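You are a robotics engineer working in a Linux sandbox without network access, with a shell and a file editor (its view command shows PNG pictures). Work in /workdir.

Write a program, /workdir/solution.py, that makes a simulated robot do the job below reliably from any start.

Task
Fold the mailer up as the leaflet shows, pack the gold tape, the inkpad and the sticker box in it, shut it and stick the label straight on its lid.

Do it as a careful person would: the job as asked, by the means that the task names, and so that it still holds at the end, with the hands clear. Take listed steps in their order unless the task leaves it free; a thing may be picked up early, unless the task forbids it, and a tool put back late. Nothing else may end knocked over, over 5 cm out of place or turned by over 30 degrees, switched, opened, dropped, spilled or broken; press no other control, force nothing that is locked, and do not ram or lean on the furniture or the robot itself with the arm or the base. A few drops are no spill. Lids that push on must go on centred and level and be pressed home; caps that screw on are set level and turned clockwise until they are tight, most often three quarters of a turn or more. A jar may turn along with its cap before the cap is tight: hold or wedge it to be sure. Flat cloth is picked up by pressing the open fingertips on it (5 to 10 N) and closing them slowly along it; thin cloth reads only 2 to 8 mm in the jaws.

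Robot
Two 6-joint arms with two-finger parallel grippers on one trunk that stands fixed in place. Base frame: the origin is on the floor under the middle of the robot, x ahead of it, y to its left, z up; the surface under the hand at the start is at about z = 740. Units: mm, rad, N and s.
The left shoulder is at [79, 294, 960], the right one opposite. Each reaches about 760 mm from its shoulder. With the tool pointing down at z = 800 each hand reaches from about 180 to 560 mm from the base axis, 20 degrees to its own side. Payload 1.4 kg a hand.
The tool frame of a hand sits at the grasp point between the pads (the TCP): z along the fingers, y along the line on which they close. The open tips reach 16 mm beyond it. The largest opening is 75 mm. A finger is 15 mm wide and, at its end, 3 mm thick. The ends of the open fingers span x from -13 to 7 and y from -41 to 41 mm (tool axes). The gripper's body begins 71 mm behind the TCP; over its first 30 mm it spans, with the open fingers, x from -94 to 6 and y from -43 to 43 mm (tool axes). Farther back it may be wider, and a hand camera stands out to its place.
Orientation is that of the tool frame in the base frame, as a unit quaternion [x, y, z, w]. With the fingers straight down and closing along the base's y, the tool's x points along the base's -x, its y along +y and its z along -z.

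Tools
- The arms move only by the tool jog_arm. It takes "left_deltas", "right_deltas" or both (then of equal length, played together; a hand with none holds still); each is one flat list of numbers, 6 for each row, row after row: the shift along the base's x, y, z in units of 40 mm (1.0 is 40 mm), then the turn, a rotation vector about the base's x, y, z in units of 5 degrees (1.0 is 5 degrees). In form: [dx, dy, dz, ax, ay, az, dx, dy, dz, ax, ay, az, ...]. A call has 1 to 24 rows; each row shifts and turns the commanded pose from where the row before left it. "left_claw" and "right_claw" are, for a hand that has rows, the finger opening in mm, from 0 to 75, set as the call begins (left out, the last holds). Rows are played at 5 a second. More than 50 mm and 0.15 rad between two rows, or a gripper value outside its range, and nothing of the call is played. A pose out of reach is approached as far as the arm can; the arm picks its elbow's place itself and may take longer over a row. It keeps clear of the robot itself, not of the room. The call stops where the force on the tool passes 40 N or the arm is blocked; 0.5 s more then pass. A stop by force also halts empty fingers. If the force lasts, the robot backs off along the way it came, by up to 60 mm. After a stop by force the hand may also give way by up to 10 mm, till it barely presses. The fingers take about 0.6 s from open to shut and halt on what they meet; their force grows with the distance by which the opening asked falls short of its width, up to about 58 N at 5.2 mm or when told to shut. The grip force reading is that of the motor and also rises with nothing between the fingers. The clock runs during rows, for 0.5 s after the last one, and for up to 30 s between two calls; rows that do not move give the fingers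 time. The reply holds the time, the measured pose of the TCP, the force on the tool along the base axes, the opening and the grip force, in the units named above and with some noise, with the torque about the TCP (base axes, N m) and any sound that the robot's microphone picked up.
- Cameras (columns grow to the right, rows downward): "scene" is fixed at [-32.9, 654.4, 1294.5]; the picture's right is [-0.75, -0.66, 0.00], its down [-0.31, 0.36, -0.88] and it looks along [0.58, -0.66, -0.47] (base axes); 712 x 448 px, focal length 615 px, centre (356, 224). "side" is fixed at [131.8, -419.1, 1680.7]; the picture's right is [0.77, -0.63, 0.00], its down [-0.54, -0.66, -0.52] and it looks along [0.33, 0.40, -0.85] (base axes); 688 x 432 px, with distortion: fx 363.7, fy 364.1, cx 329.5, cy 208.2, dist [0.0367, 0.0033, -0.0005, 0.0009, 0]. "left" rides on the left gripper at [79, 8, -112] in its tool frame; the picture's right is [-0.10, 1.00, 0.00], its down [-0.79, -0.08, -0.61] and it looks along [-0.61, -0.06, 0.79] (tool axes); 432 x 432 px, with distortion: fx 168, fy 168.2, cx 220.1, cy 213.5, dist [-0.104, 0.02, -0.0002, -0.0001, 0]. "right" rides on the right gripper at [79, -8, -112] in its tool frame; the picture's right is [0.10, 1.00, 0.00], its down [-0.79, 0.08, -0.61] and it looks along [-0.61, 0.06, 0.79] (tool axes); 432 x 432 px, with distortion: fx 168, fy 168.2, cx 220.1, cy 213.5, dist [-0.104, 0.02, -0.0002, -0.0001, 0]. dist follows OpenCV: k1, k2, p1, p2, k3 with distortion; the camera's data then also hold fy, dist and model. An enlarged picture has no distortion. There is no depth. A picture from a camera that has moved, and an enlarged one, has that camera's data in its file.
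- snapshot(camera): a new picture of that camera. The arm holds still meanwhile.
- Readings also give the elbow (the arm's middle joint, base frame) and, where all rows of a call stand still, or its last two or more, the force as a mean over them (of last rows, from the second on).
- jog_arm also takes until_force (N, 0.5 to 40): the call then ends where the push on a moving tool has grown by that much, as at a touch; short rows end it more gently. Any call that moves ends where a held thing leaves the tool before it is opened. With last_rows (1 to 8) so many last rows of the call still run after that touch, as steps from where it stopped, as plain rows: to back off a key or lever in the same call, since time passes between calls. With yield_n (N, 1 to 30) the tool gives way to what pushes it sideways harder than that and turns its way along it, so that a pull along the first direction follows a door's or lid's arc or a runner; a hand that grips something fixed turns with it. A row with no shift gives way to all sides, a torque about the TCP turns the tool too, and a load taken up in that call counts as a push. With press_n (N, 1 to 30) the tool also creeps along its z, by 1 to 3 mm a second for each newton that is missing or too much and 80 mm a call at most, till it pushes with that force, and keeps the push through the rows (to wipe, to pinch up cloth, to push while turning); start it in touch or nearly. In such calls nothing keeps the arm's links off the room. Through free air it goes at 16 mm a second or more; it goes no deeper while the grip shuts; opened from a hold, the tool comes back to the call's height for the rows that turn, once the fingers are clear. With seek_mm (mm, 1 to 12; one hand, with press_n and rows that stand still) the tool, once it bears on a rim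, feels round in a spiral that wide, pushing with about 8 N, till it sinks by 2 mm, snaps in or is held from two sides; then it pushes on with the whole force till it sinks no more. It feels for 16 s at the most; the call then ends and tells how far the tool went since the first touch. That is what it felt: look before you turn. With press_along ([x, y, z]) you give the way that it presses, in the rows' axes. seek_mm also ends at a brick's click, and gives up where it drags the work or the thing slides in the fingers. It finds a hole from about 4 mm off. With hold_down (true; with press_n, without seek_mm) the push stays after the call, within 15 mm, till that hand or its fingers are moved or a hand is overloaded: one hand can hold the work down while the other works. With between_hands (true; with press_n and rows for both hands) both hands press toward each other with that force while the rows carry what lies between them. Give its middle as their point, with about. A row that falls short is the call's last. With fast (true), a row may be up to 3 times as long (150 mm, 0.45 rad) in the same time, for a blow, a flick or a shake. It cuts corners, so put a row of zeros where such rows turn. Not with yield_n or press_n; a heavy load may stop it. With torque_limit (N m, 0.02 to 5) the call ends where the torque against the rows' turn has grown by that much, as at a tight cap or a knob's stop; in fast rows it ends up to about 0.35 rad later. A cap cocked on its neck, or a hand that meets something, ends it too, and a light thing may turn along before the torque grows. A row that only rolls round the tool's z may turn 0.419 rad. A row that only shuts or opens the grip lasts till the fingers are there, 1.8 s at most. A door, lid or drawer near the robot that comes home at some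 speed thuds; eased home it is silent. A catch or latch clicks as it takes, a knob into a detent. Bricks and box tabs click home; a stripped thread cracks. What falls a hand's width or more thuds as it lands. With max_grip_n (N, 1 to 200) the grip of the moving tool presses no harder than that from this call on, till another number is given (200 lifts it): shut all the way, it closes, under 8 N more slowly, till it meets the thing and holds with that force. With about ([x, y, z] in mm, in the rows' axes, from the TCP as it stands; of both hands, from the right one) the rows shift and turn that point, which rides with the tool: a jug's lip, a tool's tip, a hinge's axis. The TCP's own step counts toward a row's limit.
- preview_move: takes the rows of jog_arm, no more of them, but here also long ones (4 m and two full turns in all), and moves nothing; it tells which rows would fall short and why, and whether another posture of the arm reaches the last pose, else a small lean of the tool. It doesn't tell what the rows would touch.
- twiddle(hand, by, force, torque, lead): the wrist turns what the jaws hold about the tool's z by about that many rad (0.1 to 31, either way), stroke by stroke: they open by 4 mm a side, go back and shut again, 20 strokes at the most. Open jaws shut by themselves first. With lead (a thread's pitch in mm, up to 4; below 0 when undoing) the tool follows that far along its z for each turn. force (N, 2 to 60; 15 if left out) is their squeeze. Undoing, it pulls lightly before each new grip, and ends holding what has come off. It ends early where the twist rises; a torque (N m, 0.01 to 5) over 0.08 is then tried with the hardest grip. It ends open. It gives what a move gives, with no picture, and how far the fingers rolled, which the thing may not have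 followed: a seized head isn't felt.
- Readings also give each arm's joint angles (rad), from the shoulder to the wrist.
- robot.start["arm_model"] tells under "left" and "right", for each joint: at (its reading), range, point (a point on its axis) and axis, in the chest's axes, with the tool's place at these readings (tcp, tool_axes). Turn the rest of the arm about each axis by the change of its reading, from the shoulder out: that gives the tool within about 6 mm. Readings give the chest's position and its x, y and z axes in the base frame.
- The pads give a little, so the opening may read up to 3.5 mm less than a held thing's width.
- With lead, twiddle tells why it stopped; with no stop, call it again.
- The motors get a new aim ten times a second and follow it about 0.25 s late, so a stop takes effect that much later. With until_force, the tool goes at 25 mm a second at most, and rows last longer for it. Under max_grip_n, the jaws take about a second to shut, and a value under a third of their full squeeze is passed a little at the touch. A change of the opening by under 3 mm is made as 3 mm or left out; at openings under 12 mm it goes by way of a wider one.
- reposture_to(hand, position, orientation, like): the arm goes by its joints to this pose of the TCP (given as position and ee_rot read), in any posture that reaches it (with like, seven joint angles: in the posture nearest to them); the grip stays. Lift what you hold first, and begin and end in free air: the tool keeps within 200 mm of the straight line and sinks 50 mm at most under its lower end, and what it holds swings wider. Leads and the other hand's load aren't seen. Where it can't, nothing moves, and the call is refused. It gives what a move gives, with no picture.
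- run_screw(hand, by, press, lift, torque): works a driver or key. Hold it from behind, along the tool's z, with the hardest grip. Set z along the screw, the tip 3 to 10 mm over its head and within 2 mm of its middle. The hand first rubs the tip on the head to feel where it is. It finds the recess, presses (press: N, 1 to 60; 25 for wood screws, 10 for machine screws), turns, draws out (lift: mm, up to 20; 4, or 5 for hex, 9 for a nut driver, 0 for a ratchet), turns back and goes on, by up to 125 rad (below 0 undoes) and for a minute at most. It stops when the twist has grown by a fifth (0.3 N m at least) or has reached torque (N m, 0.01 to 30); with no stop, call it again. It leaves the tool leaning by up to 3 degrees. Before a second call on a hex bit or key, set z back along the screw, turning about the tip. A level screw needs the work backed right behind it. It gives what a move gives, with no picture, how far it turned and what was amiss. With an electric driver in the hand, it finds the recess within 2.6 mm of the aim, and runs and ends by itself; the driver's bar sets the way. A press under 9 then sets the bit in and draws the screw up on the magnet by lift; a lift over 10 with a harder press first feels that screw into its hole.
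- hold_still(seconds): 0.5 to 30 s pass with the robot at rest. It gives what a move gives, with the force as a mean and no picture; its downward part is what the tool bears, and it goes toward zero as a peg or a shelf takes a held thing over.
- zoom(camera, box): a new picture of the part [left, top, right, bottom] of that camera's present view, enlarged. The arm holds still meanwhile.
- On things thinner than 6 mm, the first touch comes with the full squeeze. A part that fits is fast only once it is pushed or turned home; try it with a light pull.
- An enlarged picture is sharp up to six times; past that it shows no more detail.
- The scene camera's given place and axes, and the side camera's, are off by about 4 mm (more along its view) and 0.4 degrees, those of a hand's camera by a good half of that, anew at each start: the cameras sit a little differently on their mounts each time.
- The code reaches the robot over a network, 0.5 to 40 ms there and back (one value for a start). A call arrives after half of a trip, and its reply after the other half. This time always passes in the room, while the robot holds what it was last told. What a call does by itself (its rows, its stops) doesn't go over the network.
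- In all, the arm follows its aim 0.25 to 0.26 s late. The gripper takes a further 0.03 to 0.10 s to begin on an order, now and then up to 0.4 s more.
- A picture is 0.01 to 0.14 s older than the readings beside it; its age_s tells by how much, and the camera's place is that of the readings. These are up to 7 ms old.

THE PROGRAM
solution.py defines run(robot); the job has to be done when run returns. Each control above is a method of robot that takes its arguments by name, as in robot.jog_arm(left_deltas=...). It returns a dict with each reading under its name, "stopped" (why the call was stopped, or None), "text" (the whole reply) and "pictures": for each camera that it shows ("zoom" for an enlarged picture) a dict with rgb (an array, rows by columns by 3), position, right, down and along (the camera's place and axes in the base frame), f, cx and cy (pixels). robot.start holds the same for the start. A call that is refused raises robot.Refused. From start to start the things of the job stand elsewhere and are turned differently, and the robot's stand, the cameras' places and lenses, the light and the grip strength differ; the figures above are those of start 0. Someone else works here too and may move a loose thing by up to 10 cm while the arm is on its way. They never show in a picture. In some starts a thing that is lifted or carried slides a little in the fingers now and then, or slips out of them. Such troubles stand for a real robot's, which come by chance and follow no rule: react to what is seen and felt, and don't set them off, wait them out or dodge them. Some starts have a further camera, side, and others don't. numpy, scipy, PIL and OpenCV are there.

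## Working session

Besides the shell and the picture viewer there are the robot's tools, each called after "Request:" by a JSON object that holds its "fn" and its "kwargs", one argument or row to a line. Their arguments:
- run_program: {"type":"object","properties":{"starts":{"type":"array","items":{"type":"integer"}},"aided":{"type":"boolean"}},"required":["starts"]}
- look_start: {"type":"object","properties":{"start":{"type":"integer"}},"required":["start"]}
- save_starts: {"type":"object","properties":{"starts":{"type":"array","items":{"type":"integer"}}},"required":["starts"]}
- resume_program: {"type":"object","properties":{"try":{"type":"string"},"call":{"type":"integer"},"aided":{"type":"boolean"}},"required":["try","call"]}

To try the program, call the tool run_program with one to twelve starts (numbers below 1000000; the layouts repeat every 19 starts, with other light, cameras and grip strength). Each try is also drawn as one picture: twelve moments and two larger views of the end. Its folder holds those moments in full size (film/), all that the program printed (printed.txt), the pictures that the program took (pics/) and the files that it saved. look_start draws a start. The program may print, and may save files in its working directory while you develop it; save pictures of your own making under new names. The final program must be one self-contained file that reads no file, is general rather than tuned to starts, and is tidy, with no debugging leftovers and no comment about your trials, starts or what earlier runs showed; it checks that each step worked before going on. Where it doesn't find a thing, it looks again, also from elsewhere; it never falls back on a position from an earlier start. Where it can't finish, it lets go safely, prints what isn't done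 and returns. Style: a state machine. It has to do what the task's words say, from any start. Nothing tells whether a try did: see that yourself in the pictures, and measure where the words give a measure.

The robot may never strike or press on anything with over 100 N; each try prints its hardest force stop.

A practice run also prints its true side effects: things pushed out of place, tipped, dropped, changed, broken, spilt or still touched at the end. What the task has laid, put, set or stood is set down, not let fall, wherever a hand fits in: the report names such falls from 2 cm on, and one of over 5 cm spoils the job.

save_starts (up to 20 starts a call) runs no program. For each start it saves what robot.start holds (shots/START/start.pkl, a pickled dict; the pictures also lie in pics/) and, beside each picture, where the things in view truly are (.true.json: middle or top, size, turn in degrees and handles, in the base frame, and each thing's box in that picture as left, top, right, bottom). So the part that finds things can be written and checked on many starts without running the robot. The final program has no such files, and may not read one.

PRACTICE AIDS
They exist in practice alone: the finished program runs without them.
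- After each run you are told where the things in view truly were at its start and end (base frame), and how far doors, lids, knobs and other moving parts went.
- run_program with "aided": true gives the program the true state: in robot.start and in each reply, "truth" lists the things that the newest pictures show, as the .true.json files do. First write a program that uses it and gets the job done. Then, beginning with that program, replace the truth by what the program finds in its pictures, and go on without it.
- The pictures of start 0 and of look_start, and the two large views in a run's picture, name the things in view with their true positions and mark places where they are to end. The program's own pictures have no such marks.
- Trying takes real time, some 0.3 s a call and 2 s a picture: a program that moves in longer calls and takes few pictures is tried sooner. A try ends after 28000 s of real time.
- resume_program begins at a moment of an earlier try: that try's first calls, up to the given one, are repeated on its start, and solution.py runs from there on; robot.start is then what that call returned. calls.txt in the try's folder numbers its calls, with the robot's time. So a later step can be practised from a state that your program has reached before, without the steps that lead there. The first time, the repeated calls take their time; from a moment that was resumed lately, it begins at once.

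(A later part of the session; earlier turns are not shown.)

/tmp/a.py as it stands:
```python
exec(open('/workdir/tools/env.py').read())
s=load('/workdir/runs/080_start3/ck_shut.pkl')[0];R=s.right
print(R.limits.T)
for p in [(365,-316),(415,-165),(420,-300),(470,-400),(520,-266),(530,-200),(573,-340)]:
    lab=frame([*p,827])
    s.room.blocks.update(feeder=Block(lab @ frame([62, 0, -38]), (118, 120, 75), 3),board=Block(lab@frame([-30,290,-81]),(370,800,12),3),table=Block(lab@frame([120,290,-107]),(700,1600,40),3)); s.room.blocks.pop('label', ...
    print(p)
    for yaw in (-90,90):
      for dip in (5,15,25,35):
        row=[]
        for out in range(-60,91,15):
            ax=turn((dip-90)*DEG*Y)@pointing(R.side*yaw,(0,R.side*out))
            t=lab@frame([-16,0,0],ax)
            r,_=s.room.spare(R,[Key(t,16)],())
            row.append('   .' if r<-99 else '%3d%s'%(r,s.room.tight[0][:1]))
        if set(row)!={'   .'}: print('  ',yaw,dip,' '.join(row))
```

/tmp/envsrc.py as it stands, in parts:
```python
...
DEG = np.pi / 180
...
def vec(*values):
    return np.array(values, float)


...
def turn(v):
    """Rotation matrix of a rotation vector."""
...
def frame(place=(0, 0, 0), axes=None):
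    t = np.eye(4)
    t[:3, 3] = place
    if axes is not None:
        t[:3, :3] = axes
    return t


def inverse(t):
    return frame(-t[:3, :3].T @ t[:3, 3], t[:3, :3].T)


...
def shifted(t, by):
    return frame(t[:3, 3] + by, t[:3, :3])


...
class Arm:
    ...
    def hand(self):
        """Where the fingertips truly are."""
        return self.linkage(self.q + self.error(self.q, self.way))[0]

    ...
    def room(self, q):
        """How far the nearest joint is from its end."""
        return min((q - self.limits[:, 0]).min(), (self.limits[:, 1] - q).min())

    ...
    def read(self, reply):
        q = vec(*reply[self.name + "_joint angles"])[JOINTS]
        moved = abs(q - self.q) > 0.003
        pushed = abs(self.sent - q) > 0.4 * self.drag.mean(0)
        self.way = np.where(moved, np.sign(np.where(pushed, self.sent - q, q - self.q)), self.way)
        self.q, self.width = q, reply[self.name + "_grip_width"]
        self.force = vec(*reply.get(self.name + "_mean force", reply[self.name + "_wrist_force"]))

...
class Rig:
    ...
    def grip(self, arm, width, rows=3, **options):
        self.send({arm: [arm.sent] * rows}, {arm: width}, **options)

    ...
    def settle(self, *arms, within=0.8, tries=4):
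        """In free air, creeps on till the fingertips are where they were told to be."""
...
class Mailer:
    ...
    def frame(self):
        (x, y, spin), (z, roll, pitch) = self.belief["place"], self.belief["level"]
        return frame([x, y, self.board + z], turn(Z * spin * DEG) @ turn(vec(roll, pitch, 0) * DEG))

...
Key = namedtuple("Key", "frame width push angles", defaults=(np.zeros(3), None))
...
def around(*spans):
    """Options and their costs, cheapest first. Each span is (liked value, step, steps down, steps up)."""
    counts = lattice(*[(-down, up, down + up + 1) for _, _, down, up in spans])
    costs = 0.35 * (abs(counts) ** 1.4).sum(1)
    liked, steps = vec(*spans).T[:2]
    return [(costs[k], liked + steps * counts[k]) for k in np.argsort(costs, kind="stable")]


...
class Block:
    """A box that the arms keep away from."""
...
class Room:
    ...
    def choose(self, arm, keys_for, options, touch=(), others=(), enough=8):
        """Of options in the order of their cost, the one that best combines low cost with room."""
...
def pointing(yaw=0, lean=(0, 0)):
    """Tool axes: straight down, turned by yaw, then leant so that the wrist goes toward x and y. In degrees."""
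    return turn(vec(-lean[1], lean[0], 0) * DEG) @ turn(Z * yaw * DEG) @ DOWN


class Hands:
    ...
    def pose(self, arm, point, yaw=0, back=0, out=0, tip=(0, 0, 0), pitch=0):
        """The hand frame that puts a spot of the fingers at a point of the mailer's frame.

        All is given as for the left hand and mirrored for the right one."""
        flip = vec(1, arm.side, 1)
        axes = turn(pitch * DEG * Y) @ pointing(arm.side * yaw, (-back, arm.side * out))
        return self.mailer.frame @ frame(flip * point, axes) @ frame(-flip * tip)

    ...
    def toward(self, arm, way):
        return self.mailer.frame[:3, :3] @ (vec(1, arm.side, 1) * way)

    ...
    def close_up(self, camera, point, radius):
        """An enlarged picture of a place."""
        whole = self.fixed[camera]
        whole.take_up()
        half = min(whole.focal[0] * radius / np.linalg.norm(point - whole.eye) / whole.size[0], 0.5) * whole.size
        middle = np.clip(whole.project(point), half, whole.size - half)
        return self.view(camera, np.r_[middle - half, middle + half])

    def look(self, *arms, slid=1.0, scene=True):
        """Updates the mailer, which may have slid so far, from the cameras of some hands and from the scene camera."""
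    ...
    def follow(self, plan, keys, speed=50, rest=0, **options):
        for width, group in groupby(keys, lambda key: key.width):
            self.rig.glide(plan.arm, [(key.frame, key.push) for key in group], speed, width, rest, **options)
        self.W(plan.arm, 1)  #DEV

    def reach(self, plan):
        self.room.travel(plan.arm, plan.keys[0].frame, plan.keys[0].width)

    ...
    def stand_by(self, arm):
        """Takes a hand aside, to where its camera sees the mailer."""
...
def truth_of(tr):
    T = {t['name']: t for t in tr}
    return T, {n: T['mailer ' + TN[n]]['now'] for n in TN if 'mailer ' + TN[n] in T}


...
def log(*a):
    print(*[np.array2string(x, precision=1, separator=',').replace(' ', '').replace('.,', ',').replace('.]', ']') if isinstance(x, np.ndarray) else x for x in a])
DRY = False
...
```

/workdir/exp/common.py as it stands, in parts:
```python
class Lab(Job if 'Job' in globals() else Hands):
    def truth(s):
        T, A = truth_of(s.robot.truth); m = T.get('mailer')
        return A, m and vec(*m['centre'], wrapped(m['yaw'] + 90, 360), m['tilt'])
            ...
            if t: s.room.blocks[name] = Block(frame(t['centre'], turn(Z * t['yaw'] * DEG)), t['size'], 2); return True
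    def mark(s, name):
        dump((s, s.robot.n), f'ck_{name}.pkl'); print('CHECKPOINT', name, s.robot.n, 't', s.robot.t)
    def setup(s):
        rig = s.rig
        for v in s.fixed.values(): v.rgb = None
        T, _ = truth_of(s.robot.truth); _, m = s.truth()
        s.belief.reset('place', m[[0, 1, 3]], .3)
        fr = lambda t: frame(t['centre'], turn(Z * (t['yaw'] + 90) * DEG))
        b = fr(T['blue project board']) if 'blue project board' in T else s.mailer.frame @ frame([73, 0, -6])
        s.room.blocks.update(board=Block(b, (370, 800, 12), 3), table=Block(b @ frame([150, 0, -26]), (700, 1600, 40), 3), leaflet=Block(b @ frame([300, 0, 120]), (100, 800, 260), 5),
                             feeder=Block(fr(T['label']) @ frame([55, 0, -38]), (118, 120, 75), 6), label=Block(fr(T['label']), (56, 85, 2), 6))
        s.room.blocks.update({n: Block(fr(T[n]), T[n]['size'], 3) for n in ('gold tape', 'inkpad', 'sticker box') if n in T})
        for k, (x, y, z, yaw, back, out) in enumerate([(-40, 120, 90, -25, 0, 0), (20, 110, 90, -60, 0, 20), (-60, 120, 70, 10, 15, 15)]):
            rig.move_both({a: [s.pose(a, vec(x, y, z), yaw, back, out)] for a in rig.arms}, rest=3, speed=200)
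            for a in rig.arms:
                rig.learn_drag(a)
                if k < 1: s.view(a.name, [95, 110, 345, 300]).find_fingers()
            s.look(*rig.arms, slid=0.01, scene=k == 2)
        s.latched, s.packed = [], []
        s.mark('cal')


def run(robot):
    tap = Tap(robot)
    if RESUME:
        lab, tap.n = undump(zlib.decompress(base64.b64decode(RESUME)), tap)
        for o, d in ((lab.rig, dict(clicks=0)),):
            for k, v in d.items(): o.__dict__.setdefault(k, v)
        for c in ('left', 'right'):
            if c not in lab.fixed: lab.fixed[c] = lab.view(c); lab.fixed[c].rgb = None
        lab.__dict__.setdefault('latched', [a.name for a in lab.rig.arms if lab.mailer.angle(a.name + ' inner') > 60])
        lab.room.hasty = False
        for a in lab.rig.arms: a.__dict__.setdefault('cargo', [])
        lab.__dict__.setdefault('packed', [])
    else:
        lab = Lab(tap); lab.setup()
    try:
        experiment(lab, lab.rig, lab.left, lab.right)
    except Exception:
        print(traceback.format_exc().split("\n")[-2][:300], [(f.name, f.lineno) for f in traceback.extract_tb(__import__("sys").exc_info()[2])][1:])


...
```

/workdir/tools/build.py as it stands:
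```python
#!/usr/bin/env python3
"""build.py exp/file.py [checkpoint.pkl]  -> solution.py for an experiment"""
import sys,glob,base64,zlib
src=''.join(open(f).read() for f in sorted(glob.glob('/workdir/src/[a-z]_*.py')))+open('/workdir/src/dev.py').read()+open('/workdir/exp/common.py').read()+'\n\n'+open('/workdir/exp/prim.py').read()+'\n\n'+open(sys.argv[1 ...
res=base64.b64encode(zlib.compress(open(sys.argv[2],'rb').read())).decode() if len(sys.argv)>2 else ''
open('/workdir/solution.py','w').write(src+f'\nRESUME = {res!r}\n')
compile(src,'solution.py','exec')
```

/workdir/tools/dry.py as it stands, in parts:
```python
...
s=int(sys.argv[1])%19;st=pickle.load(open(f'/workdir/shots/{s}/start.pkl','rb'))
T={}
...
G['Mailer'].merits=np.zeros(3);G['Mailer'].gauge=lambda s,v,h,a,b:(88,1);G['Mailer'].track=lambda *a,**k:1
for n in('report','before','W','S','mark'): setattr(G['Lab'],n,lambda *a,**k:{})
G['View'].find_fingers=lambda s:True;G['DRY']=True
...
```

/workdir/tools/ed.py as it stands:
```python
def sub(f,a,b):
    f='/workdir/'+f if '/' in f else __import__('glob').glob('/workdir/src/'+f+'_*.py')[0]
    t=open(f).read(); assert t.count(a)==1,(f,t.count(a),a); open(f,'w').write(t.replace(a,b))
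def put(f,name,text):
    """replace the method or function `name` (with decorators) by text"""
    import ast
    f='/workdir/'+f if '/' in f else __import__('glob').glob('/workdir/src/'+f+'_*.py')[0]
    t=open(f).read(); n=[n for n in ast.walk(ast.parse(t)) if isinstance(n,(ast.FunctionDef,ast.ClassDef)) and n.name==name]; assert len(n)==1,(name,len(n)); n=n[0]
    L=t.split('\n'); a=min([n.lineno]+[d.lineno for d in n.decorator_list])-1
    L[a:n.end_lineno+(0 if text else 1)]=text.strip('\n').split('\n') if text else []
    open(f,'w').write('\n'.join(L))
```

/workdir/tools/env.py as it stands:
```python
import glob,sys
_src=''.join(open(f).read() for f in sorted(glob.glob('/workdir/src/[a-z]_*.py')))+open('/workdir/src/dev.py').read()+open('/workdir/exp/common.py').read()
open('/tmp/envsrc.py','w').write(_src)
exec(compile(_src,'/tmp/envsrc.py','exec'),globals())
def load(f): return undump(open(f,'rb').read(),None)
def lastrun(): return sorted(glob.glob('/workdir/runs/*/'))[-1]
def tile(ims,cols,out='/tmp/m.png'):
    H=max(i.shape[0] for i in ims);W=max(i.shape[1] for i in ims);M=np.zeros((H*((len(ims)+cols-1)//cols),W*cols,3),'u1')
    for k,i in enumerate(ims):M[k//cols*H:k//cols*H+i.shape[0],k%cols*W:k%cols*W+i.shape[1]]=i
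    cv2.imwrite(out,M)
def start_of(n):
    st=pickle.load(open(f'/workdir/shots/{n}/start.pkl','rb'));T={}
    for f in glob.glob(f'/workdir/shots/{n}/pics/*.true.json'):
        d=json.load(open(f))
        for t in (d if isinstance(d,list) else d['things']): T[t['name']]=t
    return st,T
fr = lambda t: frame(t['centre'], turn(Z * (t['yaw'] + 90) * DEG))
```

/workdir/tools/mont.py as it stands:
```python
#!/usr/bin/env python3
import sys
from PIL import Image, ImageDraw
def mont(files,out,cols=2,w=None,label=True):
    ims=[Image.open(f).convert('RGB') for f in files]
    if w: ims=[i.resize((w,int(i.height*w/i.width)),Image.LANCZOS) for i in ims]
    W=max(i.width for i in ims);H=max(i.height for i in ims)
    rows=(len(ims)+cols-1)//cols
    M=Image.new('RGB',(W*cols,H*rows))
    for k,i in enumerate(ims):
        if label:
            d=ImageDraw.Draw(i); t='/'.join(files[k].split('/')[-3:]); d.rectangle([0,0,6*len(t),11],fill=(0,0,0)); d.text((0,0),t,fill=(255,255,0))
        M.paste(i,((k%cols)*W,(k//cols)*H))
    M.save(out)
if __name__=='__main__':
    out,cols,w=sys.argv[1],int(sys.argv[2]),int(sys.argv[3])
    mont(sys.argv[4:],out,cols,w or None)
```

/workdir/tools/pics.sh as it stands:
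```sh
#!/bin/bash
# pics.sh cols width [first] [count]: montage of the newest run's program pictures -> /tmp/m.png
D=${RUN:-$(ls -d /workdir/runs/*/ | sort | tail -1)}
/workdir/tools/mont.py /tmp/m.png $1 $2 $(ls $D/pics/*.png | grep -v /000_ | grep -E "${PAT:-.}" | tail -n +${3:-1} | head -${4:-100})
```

```bash
cd /workdir; sed -i "s/ck_shut.pkl');/ck_shut.pkl')[0];/" /tmp/a.py; python3 /tmp/a.py; tools/mont.py /tmp/m.png 4 500 $(for i in 0 1 2 4 7 8 9 10 11 12 13 14 15 16 17 18; do echo shots/$i/pics/000_scene.png; done)
```

```text
[[-2.6 -1.5  0.  -1.5  0.  -2.1]
 [ 3.   2.1  3.1  1.5  3.1  2.1]]
(365, -316)
   -90 15   0j   8j    .    .    .    .    .    .    .    .    .
   -90 25  -2f   9f   8j    .    .    .    .    .    .    .    .
   -90 35  -3f   8f   9f  -4j    .    .  -4j    .    .    .    .
   90 5    .    .    .    .    .    .    .  -4j    .    .    .
   90 15    .    .    .    .    .    .   2t   7j   0f    .    .
   90 25    .    .    .    .    .  -3j  11f   9f  -2f    .    .
   90 35    .    .    .    .    .   4j   9f   8f  -3f    .    .
(415, -165)
   -90 5    . -13c -13c    .    .    .    .    .    .    .    .
   -90 15    . -11c  -8c   3c    .    .    .    .    .   2j    .
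   -90 25    .  -7c  -3c  10c  14f   7j    .    .   0j   3j    .
   -90 35    .  -6c   1c  11f  12f  11f   7j   8j   7f   1j    .
   90 5    .    .    .    .    .    .    .    .    . -13f    .
   90 15    .    .    .    .    .    .    .    .   0f -11f    .
   90 25    .    .    .  -5j   1j    .  -4j   9f  -2f  -8f    .
   90 35    .    .    .    .   9j   8j   9f   8f  -3f -13f    .
(420, -300)
   -90 15  -8c  11f   1j    .    .    .    .   3j    .    .    .
   -90 25  -2f   9f  11f  10j  -4j    .   0j    .    .    .    .
   -90 35  -3f   8f   9f  11f   5j   2j   9f    .    .    .    .
   90 5    .    .    .    .    .    .    .  -4j    .    .    .
   90 15    .   1j    .    .    .    .   4j  11f   0f    .    .
   90 25    .    .   0j    .  -3j  10j  11f   9f  -2f    .    .
   90 35    .    .   9j   2j   5j  11f   9f   8f  -3f    .    .
(470, -400)
   -90 15   0f   3j    .    .    .    .   7j    .    .    .    .
   -90 25  -2f   9f  11f  12f  14f  12f  -5j    .    .    .    .
   -90 35  -3f   8f   9f  11f  12f  11f    .    .    .    .    .
   90 5    .    .    .    .    .    .   7j  -2j    .    .    .
   90 15    .    .    .    .    .  14f  12f   7j    .    .    .
   90 25   9f  10f   8j  12f  14f  12f  11f   9f    .    .    .
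   90 35   7f   8f   9f  11f  12f  11f   9f   8f    .    .    .
(520, -266)
   -90 5    .  -2c    .    .    .    .    .    .  -1j    .    .
   -90 15  -2j   9c  12f   9j    .    .    .   8j   4j    .    .
   -90 25  -2f   9f  11f  12f  14f  12f  11f  10f    .    .    .
   -90 35  -3f   8f   9f  11f  12f  11f   9f   8f    .    .    .
   90 5    .    .    .    .    .    .    .   1j  -1f    .    .
   90 15    .   7j   3j    .    .  -2j  12f  11f   0f    .    .
   90 25    .  -4j  11f  12f  14f  12f  11f   9f  -2f    .    .
   90 35    .    .   9f  11f  12f  11f   9f   8f  -3f    .    .
(530, -200)
   -90 5    .  -5c  -5c    .    .    .    .    .    .  -3j    .
   -90 15    .   3c  -3c  12c   8j  -5j    .  -1j  10f    .    .
   -90 25    .   8c   1c  12f  14f  12f  11f  10f   9f    .    .
   -90 35    .   7c   7c  11f  12f  11f   9f   8f   7f    .    .
   90 5    .   1c    .    .    .    .    .    .  -1f -13f    .
   90 15    .    .  12c   3j  -5j  -3j   7j  11f   0f -11f    .
   90 25    .    .   2j  12f  14f  12f  11f   9f  -2f  -8f    .
   90 35    .    .  -3j  11f  12f  11f   9f   8f  -3f -13f    .
(573, -340)
   -90 5  -1f  12f  -3j    .    .    .    .   3j    .    .    .
   -90 15   0f  11f  12f  14f   7j   9j  12f  11f    .    .    .
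   -90 25  -2f   9f  11f  12f  14f  12f  11f   5j    .    .    .
   -90 35  -3f   8f   9f  11f  12f  11f   9f   0j    .    .    .
   90 5   6j    .    .    .    .    .  11j  12f  -4j    .    .
   90 15  10f  11f   8j   5j  12j  14f  12f  11f   0f    .    .
   90 25   3j  10f  11f  12f  14f  12f  11f   9f  -2f    .    .
   90 35  -3j   8f   9f  11f  12f  11f   9f   8f  -3f    .    .
```

View /tmp/m.png

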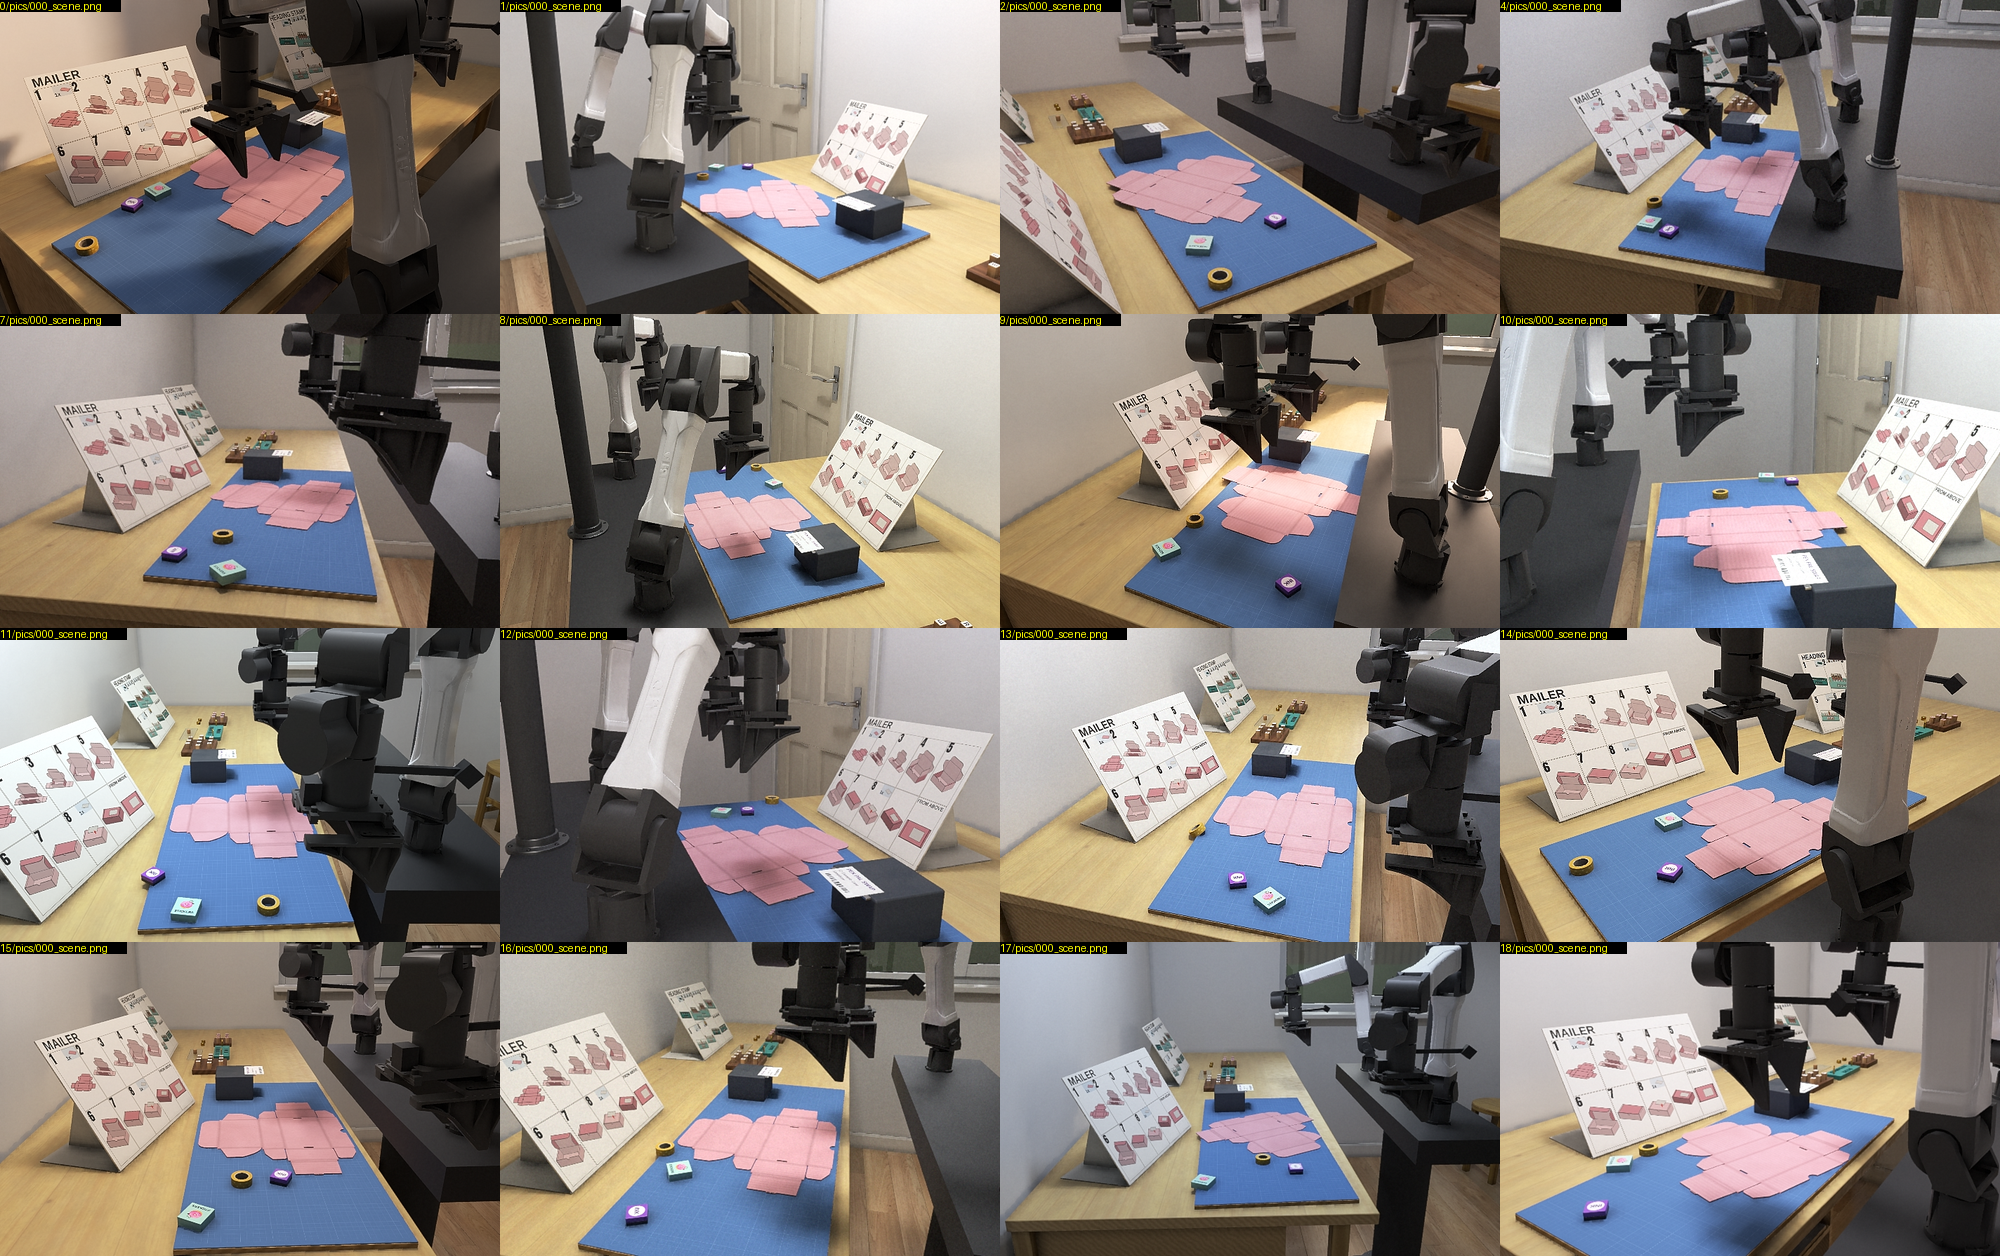

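```bash
cd /workdir; cat >> src/h_finish.py <<'E'

    @staticmethod
    def label_key(arm, label, out, dip, width, shift=(0, 0, 0)):
        """The hand at the near edge of a label, with one finger above it and one below."""
        axes = turn((dip - 90) * DEG * Y) @ pointing(arm.side * 90, (0, arm.side * out))
        return Key(label @ frame(vec(-18, arm.side * 12, 0) + shift, axes), width)

    def plan_peel(self, arm):
        """Takes the label by the edge that overhangs the feeder and lifts it off."""
        label = self.room.blocks["label"].frame

        def keys_for(dip):
            return [self.label_key(arm, label, 42, dip, width, shift) for width, shift in (
                (24, (-35, 0, 8)), (24, (0, 0, 0)), (0, (0, 0, 0)), (0, (-4, 0, 18)), (0, (-30, 0, 45)))]

        return self.room.choose(arm, keys_for, around((15, 4, 0, 5)), ("label",), enough=5)

    def plan_stick(self, arm):
        """Sets the label's far edge on the lid and lowers the rest round that edge."""
        label = self.mailer.frame @ frame(54 * Z)

        def keys_for(dip):
            first = 46 * np.sin(dip * DEG)
            keys = [self.label_key(arm, label, 42, dip, 0, (46 - np.sqrt(46 ** 2 - min(z, first) ** 2), 0, z))
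                    for z in (first + 25, first + 8, first, first / 2 + 1.5, 3)]
            free = keys[-1].frame @ frame(np.sign(keys[-1].frame[2, 1]) * 6 * Y)
            return keys + [Key(free, 12), Key(shifted(free, self.toward(arm, (-45, 0, 3))), 12)]

        return self.room.choose(arm, keys_for, around((18, 4, 0, 5)), ("lid", "flap", "front"), enough=5)

    def plan_dab(self, arm, x, y, others=()):
        def keys_for(yaw, out):
            return [Key(self.pose(arm, vec(x, y, z), yaw, -5, out), 0, -push * Z) for z, push in ((85, 0), (58, 0), (54, 4))]

        return self.room.choose(arm, keys_for, around((-70, 20, 1, 2), (10, 5, 2, 4)), ("lid",), others, 6)

    def stick_label(self, arm):
        other, plan = self.rig.other(arm), self.plan_peel(arm)
        self.stand_by(other)
        self.reach(plan)
        self.follow(plan, plan.keys[1:2], 40)
        self.rig.settle(arm)
        self.L('astride', arm)  #DEV
        self.rig.grip(arm, 0)
        self.L('gripped', arm)  #DEV
        self.follow(plan, plan.keys[3:4], 15, 1)
        self.L('lifted', arm)  #DEV
        self.follow(plan, plan.keys[4:], 30, 1)
        self.L('off', arm)  #DEV
        del self.room.blocks["label"]
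        plan = self.plan_stick(arm)
        self.reach(plan)
        self.look(other, slid=2)
        self.mark('label')  #DEV
        plan = self.plan_stick(arm)
        self.follow(plan, plan.keys[1:2], 30)
        self.rig.settle(arm)
        self.L('hover', arm)  #DEV
        self.follow(plan, plan.keys[2:5], 15, 1)
        self.L('laid', arm)  #DEV
        dab = self.plan_dab(other, 14, 5, plan.shapes[4:])
        self.reach(dab)
        self.follow(dab, dab.keys[1:], 25, 2)
        self.L('dabbed', arm)  #DEV
        self.follow(plan, plan.keys[5:6], 30, 2)
        self.L('open', arm)  #DEV
        self.follow(plan, plan.keys[6:], 15, 1)
        self.L('out', arm)  #DEV
        self.stand_by(other)
        self.L('end', arm)  #DEV
E
python3 - <<'E'
p='/workdir/exp/common.py';t=open(p).read()
t=t.replace("    def mark(s, name):","""    def L(s, tag, arm):
        for c in ('scene', 'side')[:1 + ('side' in s.fixed)]: s.close_up(c, arm.hand()[:3, 3] + 20 * X, 90)
        s.robot.truth = sum(s.robot.truths[-2:], []); T, A = truth_of(s.robot.truth)
        log('#%d' % s.robot.n, tag, [list(t.values()) for n, t in T.items() if 'label' in n], A.get('lid'), s.truth()[1], arm.hand()[:3, 3])
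    def mark(s, name):""")
t=t.replace("        for a in lab.rig.arms: a.__dict__.setdefault('cargo', [])","        for a in lab.rig.arms: a.__dict__.setdefault('cargo', []); a.limits[2, 0] = .55")
t=t.replace("frame([55, 0, -38]), (118, 120, 75), 6)","frame([58, 0, -38]), (122, 120, 75), 4)")
open(p,'w').write(t)
E
cat > exp/e2.py <<'E'
def experiment(s, rig, L, R):
    s.LOUD=1
    s.room.blocks['feeder'] = Block(s.room.blocks['label'].frame @ frame([58, 0, -38]), (122, 120, 75), 4)
    s.stick_label(R)
E
sed -i "s/for n in('report','before','W','S','mark')/for n in('report','before','W','S','mark','L')/" tools/dry.py
tools/build.py exp/e2.py runs/080_start3/ck_shut.pkl && tools/dry.py 3 | tail -20
```

```text
plan plan_peel r [15] room -6 label 2
plan stand_by l [-50,200,140,-25] room 33 other arm 0
no plan [(-inf, ('reach', 0), [18.0])] (np.float64(-8.0), ('card', 5), [34.0])
sol.Trouble: the right hand has no room for this [('experiment', 2192), ('stick_label', 2006), ('plan_stick', 1984), ('choose', 1082)]
dry done 27 s; cpu 1
```

```bash
cd /workdir; python3 - <<'E'
exec(open('/workdir/tools/ed.py').read())
sub('h','pointing(arm.side * 90, (0, arm.side * out))\n        return Key(label @ frame(vec(-18, arm.side * 12, 0) + shift, axes), width)','pointing(-90 * arm.side, (0, arm.side * out))\n        return Key(label @ frame(vec(-18, 0, 0) + shift, axes), width)')
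sub('h','''        label = self.room.blocks["label"].frame

        def keys_for(dip):
            return [self.label_key(arm, label, 42, dip,''','''        def keys_for(out, dip):
            return [self.label_key(arm, self.label, out, dip,''')
sub('h','around((15, 4, 0, 5)), ("label",), enough=5)','around((20, 10, 3, 2), (15, 4, 0, 6)), enough=5)')
sub('h','def plan_stick(self, arm):','def plan_stick(self, arm, grip):')
sub('h','''            keys = [self.label_key(arm, label, 42, dip, 0, (46 - np.sqrt(46 ** 2 - min(z, first) ** 2), 0, z))
''','''            keys = [Key(label @ frame([28 - np.sqrt(46 ** 2 - min(z, first) ** 2), 0, z], turn(dip * DEG * Y)) @ frame(18 * X) @ grip, 0)
''')
sub('h','''        other, plan = self.rig.other(arm), self.plan_peel(arm)
        self.stand_by(other)
        self.reach(plan)
''','''        label = self.room.blocks.pop("label"); self.label = label.frame
        other, plan = self.rig.other(arm), self.plan_peel(arm)
        self.room.blocks["label"] = label
        grip = inverse(self.label) @ plan.keys[2].frame
        self.stand_by(other)
        self.reach(plan)
''')
t=open('/workdir/src/h_finish.py').read().replace('self.plan_stick(arm)','self.plan_stick(arm, grip)');open('/workdir/src/h_finish.py','w').write(t)
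E
tools/build.py exp/e2.py runs/080_start3/ck_shut.pkl && tools/dry.py 3 | tail -20
cat > /tmp/a.py <<'E'
exec(open('/workdir/tools/env.py').read())
s=load('/workdir/runs/080_start3/ck_shut.pkl')[0];DRY=True
for a in s.rig.arms: a.limits[2,0]=.55
for n in range(19):
    lab=s.label=fr(start_of(n)[1]['label'])
    s.room.blocks=dict(trunk=s.room.blocks['trunk'],feeder=Block(lab @ frame([58, 0, -38]), (122, 120, 75), 4),board=Block(lab@frame([-30,290,-81]),(370,800,12),3),table=Block(lab@frame([120,290,-107]),(700,1600,40),3))
    print(n,lab[:2,3])
    for a in s.rig.arms:
        try: s.plan_peel(a)
        except Trouble: pass
E
python3 /tmp/a.py | cut -c1-60 | grep -v "no plan" | sed 's/plan plan_peel//' | tr '\n' ' '
```

```text
plan plan_peel r [20,23] room 8 feeder 2
plan stand_by l [-50,200,140,-25] room 33 other arm 0
plan plan_stick r [18] room 19 work 5
plan plan_stick r [18] room 19 work 5
plan plan_dab l [-70,10] room 1 aim 2
    near other left [16. 12.] row 6 of 9
    near other right [-2. 11.] row 0 of 3
    near other right [ 9. 21.] row 0 of 17
plan stand_by l [-50,200,140,-25] room 33 other arm 0
dry done 54 s; cpu 1
0 [ 552. -279.]  l [40,15] room 7 feeder 2  r [20,19] room 6 joints 0 1 [ 552. -266.]  l [40,15] room 7 feeder 2  r [20,19] room 8 joints 0 2 [ 426. -300.]  l [40,15] room 7 feeder 2  r [30,39] room 4 joints 0 3 [ 520. -266.]  l [30,15] room 8 feeder 2  r [20,23] room 8 feeder 2 4 [ 371. -314.]  l [30,31] room 7 feeder 1 5 [ 563. -212.]  l [20,15] room 9 feeder 2  r [20,19] room 8 feeder 2 6 [ 531. -233.]  l [20,15] room 9 feeder 2  r [20,23] room 8 feeder 2 7 [ 455. -350.]  l [40,15] room -5 joints 1  r [30,23] room 5 joints 0 8 [ 420. -161.]  l [20,23] room 8 feeder 2  r [-10,15] room 6 trunk 0 9 [ 355. -280.]  l [20,31] room 8 feeder 1  r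 [-10,39] room -5 joints 0 10 [ 407. -240.]  l [20,23] room 5 trunk 0  r [-10,23] room 5 joints 0 11 [ 444. -295.]  l [30,15] room 8 feeder 2  r [30,35] room 6 feeder 1 12 [ 371. -214.]  l [20,31] room 8 feeder 1  r [-10,31] room 9 feeder 1 13 [ 578. -260.]  l [40,15] room 7 feeder 2  r [20,19] room 8 feeder 2 14 [ 539. -195.]  l [20,15] room 9 feeder 2  r [10,19] room 9 joints 0 15 [ 421. -219.]  l [20,23] room 8 feeder 2  r [-10,19] room 9 trunk 0 16 [ 519. -269.]  l [30,15] room 8 feeder 2  r [20,23] room 8 feeder 2 17 [ 559. -169.]  l [20,15] room 9 feeder 2  r [20,19] room 8 feeder 2 18 [ 524. -233.]  l [20,15] room 9 feeder 2  r [20,23] room 8 feeder 2 
```

Request:
{"fn": "resume_program", "kwargs": {
  "try": "080_start3",
  "call": 365,
  "aided": true
}}

```text
start 3: the program ran to its end; ended at 650 s after 49 calls; force stops 0; side effects: none; picture: runs/082_start3/film.png
truly, at the start (base frame, mm): mailer middle [411.0, 23.0, 753.0], turned -89.0 degrees; gold tape middle [512.0, 368.0, 760.0], turned -58.0 degrees; mailer inside top [415.0, 23.0, 755.0], turned -89.0 degrees; inkpad middle [635.0, 299.0, 760.0], turned -61.0 degrees; sticker box middle [556.0, 181.0, 760.0], turned 89.0 degrees; label middle [520.0, -266.0, 827.0], turned -89.0 degrees; mailer right front ear middle [337.0, -88.0, 753.0], turned to -0.0 degrees (shut 90.0, open 0.0); mailer front wall middle [334.0, 21.0, 753.0], turned to 0.0 degrees (shut 90.0, open 0.0); mailer right outer wall middle [413.0, -94.0, 753.0], turned to 0.0 degrees (shut 90.0, open 0.0); mailer right wall top middle [413.0, -123.0, 753.0], turned to -0.0 degrees (shut 90.0, open 0.0); mailer right inner wall middle [414.0, -151.0, 753.0], turned to -0.0 degrees (shut 90.0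, open 0.0); mailer left front ear middle [334.0, 131.0, 753.0], turned to -0.0 degrees (shut 90.0, open 0.0); mailer right back ear middle [488.0, -86.0, 753.0], turned to 0.0 degrees (shut 90.0, open 0.0); mailer back wall middle [488.0, 24.0, 753.0], turned to -0.0 degrees (shut 90.0, open 0.0); blue project board middle [484.0, 24.0, 746.0], turned -89.0 degrees; mailer left outer wall middle [409.0, 139.0, 753.0], turned to 0.0 degrees (shut 90.0, open 0.0)
truly, at the end (base frame, mm): mailer middle [410.0, 24.0, 753.0], turned -93.0 degrees; gold tape middle [512.0, 368.0, 760.0], turned -58.0 degrees; inkpad middle [635.0, 299.0, 760.0], turned -61.0 degrees; sticker box middle [556.0, 181.0, 760.0], turned 89.0 degrees; label middle [482.0, -126.0, 827.0], turned -146.0 degrees; mailer front wall middle [358.0, 27.0, 779.0], turned to 89.2 degrees (shut 90.0, open 0.0); mailer tuck flap middle [361.0, 26.0, 778.0], turned to 88.1 degrees (shut 90.0, open 0.0); mailer lid middle [410.0, 24.0, 802.0], turned to 91.3 degrees (shut 90.0, open 0.0); mailer right front ear middle [375.0, -62.0, 778.0], turned to 89.4 degrees (shut 90.0, open 0.0); mailer right lid wing middle [406.0, -55.0, 784.0], turned to 90.6 degrees (shut 90.0, open 0.0); mailer right wall top middle [405.0, -64.0, 804.0], turned to 91.4 degrees (shut 90.0, open 0.0); mailer right inner wall middle [405.0, -60.0, 780.0], turned to 87.8 degrees (shut 90.0, open 0.0); mailer left lid wing middle [415.0, 104.0, 784.0], turned to 88.8 degrees (shut 90.0, open 0.0); mailer left wall top middle [415.0, 112.0, 805.0], turned to 85.1 degrees (shut 90.0, open 0.0); mailer right outer wall middle [405.0, -67.0, 779.0], turned to 89.4 degrees (shut 90.0, open 0.0); mailer left inner wall middle [414.0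, 108.0, 780.0], turned to 94.1 degrees (shut 90.0, open 0.0)
truly, parts that move: mailer right front ear turns from 90 (shut) to 0 (open) degrees: -0 at the start, -0 to 89.4 on the way, 89.4 at the end; mailer front wall turns from 90 (shut) to 0 (open) degrees: 0 at the start, 0 to 89.3 on the way, 89.2 at the end; mailer right outer wall turns from 90 (shut) to 0 (open) degrees: 0 at the start, 0 to 89.4 on the way, 89.4 at the end; mailer right wall top turns from 90 (shut) to 0 (open) degrees: -0 at the start, -0 to 91.4 on the way, 91.4 at the end; mailer right inner wall turns from 90 (shut) to 0 (open) degrees: -0 at the start, -0 to 87.8 on the way, 87.8 at the end; mailer left front ear turns from 90 (shut) to 0 (open) degrees: -0 at the start, -0 to -0 on the way, -0 at the end; mailer right back ear turns from 90 (shut) to 0 (open) degrees: 0 at the start, 0 to 0 on the way, 0 at the end; mailer back wall turns from 90 (shut) to 0 (open) degrees: -0 at the start, -0 to 91.3 on the way, 91.3 at the end
     r [110,-284,75] miss [1,1,1] F [-0,0,1] w 24.0
#377 astride [['label', [520.0, -266.0, 827.0], [85.0, 56.0, 0.0], -89.0, 0, [827.0, 828.0]], ['label feeder', [575.0, -265.0, 789.0], [120.0, 118.0, 75.0], -89.0, 0, [752.0, 827.0]]] 91.4 [410,24,753,-3,0] [501.2,-265.3,825.7]
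#380 gripped [['label', [521.0, -265.0, 831.0], [85.0, 56.0, 0.0], -89.0, 0, [827.0, 835.0]], ['label feeder', [576.0, -265.0, 789.0], [120.0, 118.0, 75.0], -89.0, 0, [752.0, 827.0]]] 91.4 [410,24,753,-3,0] [502.1,-264.8,831.2]
     r [104,-285,79] miss [-1,1,-14] F [11,1,-9] w 0.0
#383 lifted [['label', [516.0, -265.0, 831.0], [85.0, 56.0, 0.0], -89.0, 0, [827.0, 836.0]], ['label feeder', [571.0, -265.0, 789.0], [120.0, 118.0, 75.0], -89.0, 0, [752.0, 827.0]]] 91.3 [410,24,753,-3,0] [496.7,-265.4,831.4]
     r [64,-291,83] miss [-15,-3,-37] F [10,-1,-12] w 0.0
#386 off [['label', [474.0, -268.0, 832.0], [85.0, 56.0, 0.0], -90.0, 0, [827.0, 838.0]], ['label feeder', [529.0, -269.0, 789.0], [120.0, 118.0, 75.0], -90.0, 0, [752.0, 827.0]]] 91.3 [410,24,753,-3,0] [456.5,-268.7,834.7]
#389 saw 0.94  LT=85(74) LI=94(84) RT=91(107) at [410,24,-3] err [-0.5,0.7,-0.2]
CHECKPOINT label 389 t 626.5
     r [-18,1,74] miss [-2,1,-2] F [1,-0,1] w 0.0
#396 hover [['label', [482.0, -126.0, 827.0], [85.0, 56.0, 0.0], -146.0, 0, [827.0, 828.0]]] 91.2 [410,24,753,-3,0] [393.4,26.5,828.6]
     r [-19,1,55] miss [-1,1,-2] F [1,0,1] w 0.0
#399 laid [['label', [482.0, -126.0, 827.0], [85.0, 56.0, 0.0], -146.0, 0, [827.0, 828.0]]] 91.2 [410,24,753,-3,0] [390.8,26.3,807.3]
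     l [11,6,52] miss [-3,1,-2] F [1,0,6] w 0.0
#403 dabbed [['label', [482.0, -126.0, 827.0], [85.0, 56.0, 0.0], -146.0, 0, [827.0, 828.0]]] 91.4 [410,24,753,-3,0] [390.1,25.9,806.7]
     r [-14,1,59] miss [0,1,-2] F [-1,-0,-2] w 12.0
#406 open [['label', [482.0, -126.0, 827.0], [85.0, 56.0, 0.0], -146.0, 0, [827.0, 828.0]]] 91.3 [410,24,753,-3,0] [395.6,26.3,811.4]
     r [-60,2,62] miss [-1,2,-2] F [1,2,-2] w 12.0
#409 out [['label', [482.0, -126.0, 827.0], [85.0, 56.0, 0.0], -146.0, 0, [827.0, 828.0]]] 91.4 [410,24,753,-3,0] [349.4,30.1,814.1]
#414 end [['label', [482.0, -126.0, 827.0], [85.0, 56.0, 0.0], -146.0, 0, [827.0, 828.0]]] 91.3 [410,24,753,-3,0] [349.2,29.8,813.8]
```

```bash
cd /workdir; PAT=zoom tools/pics.sh 4 480
```

```text
(no output)
```

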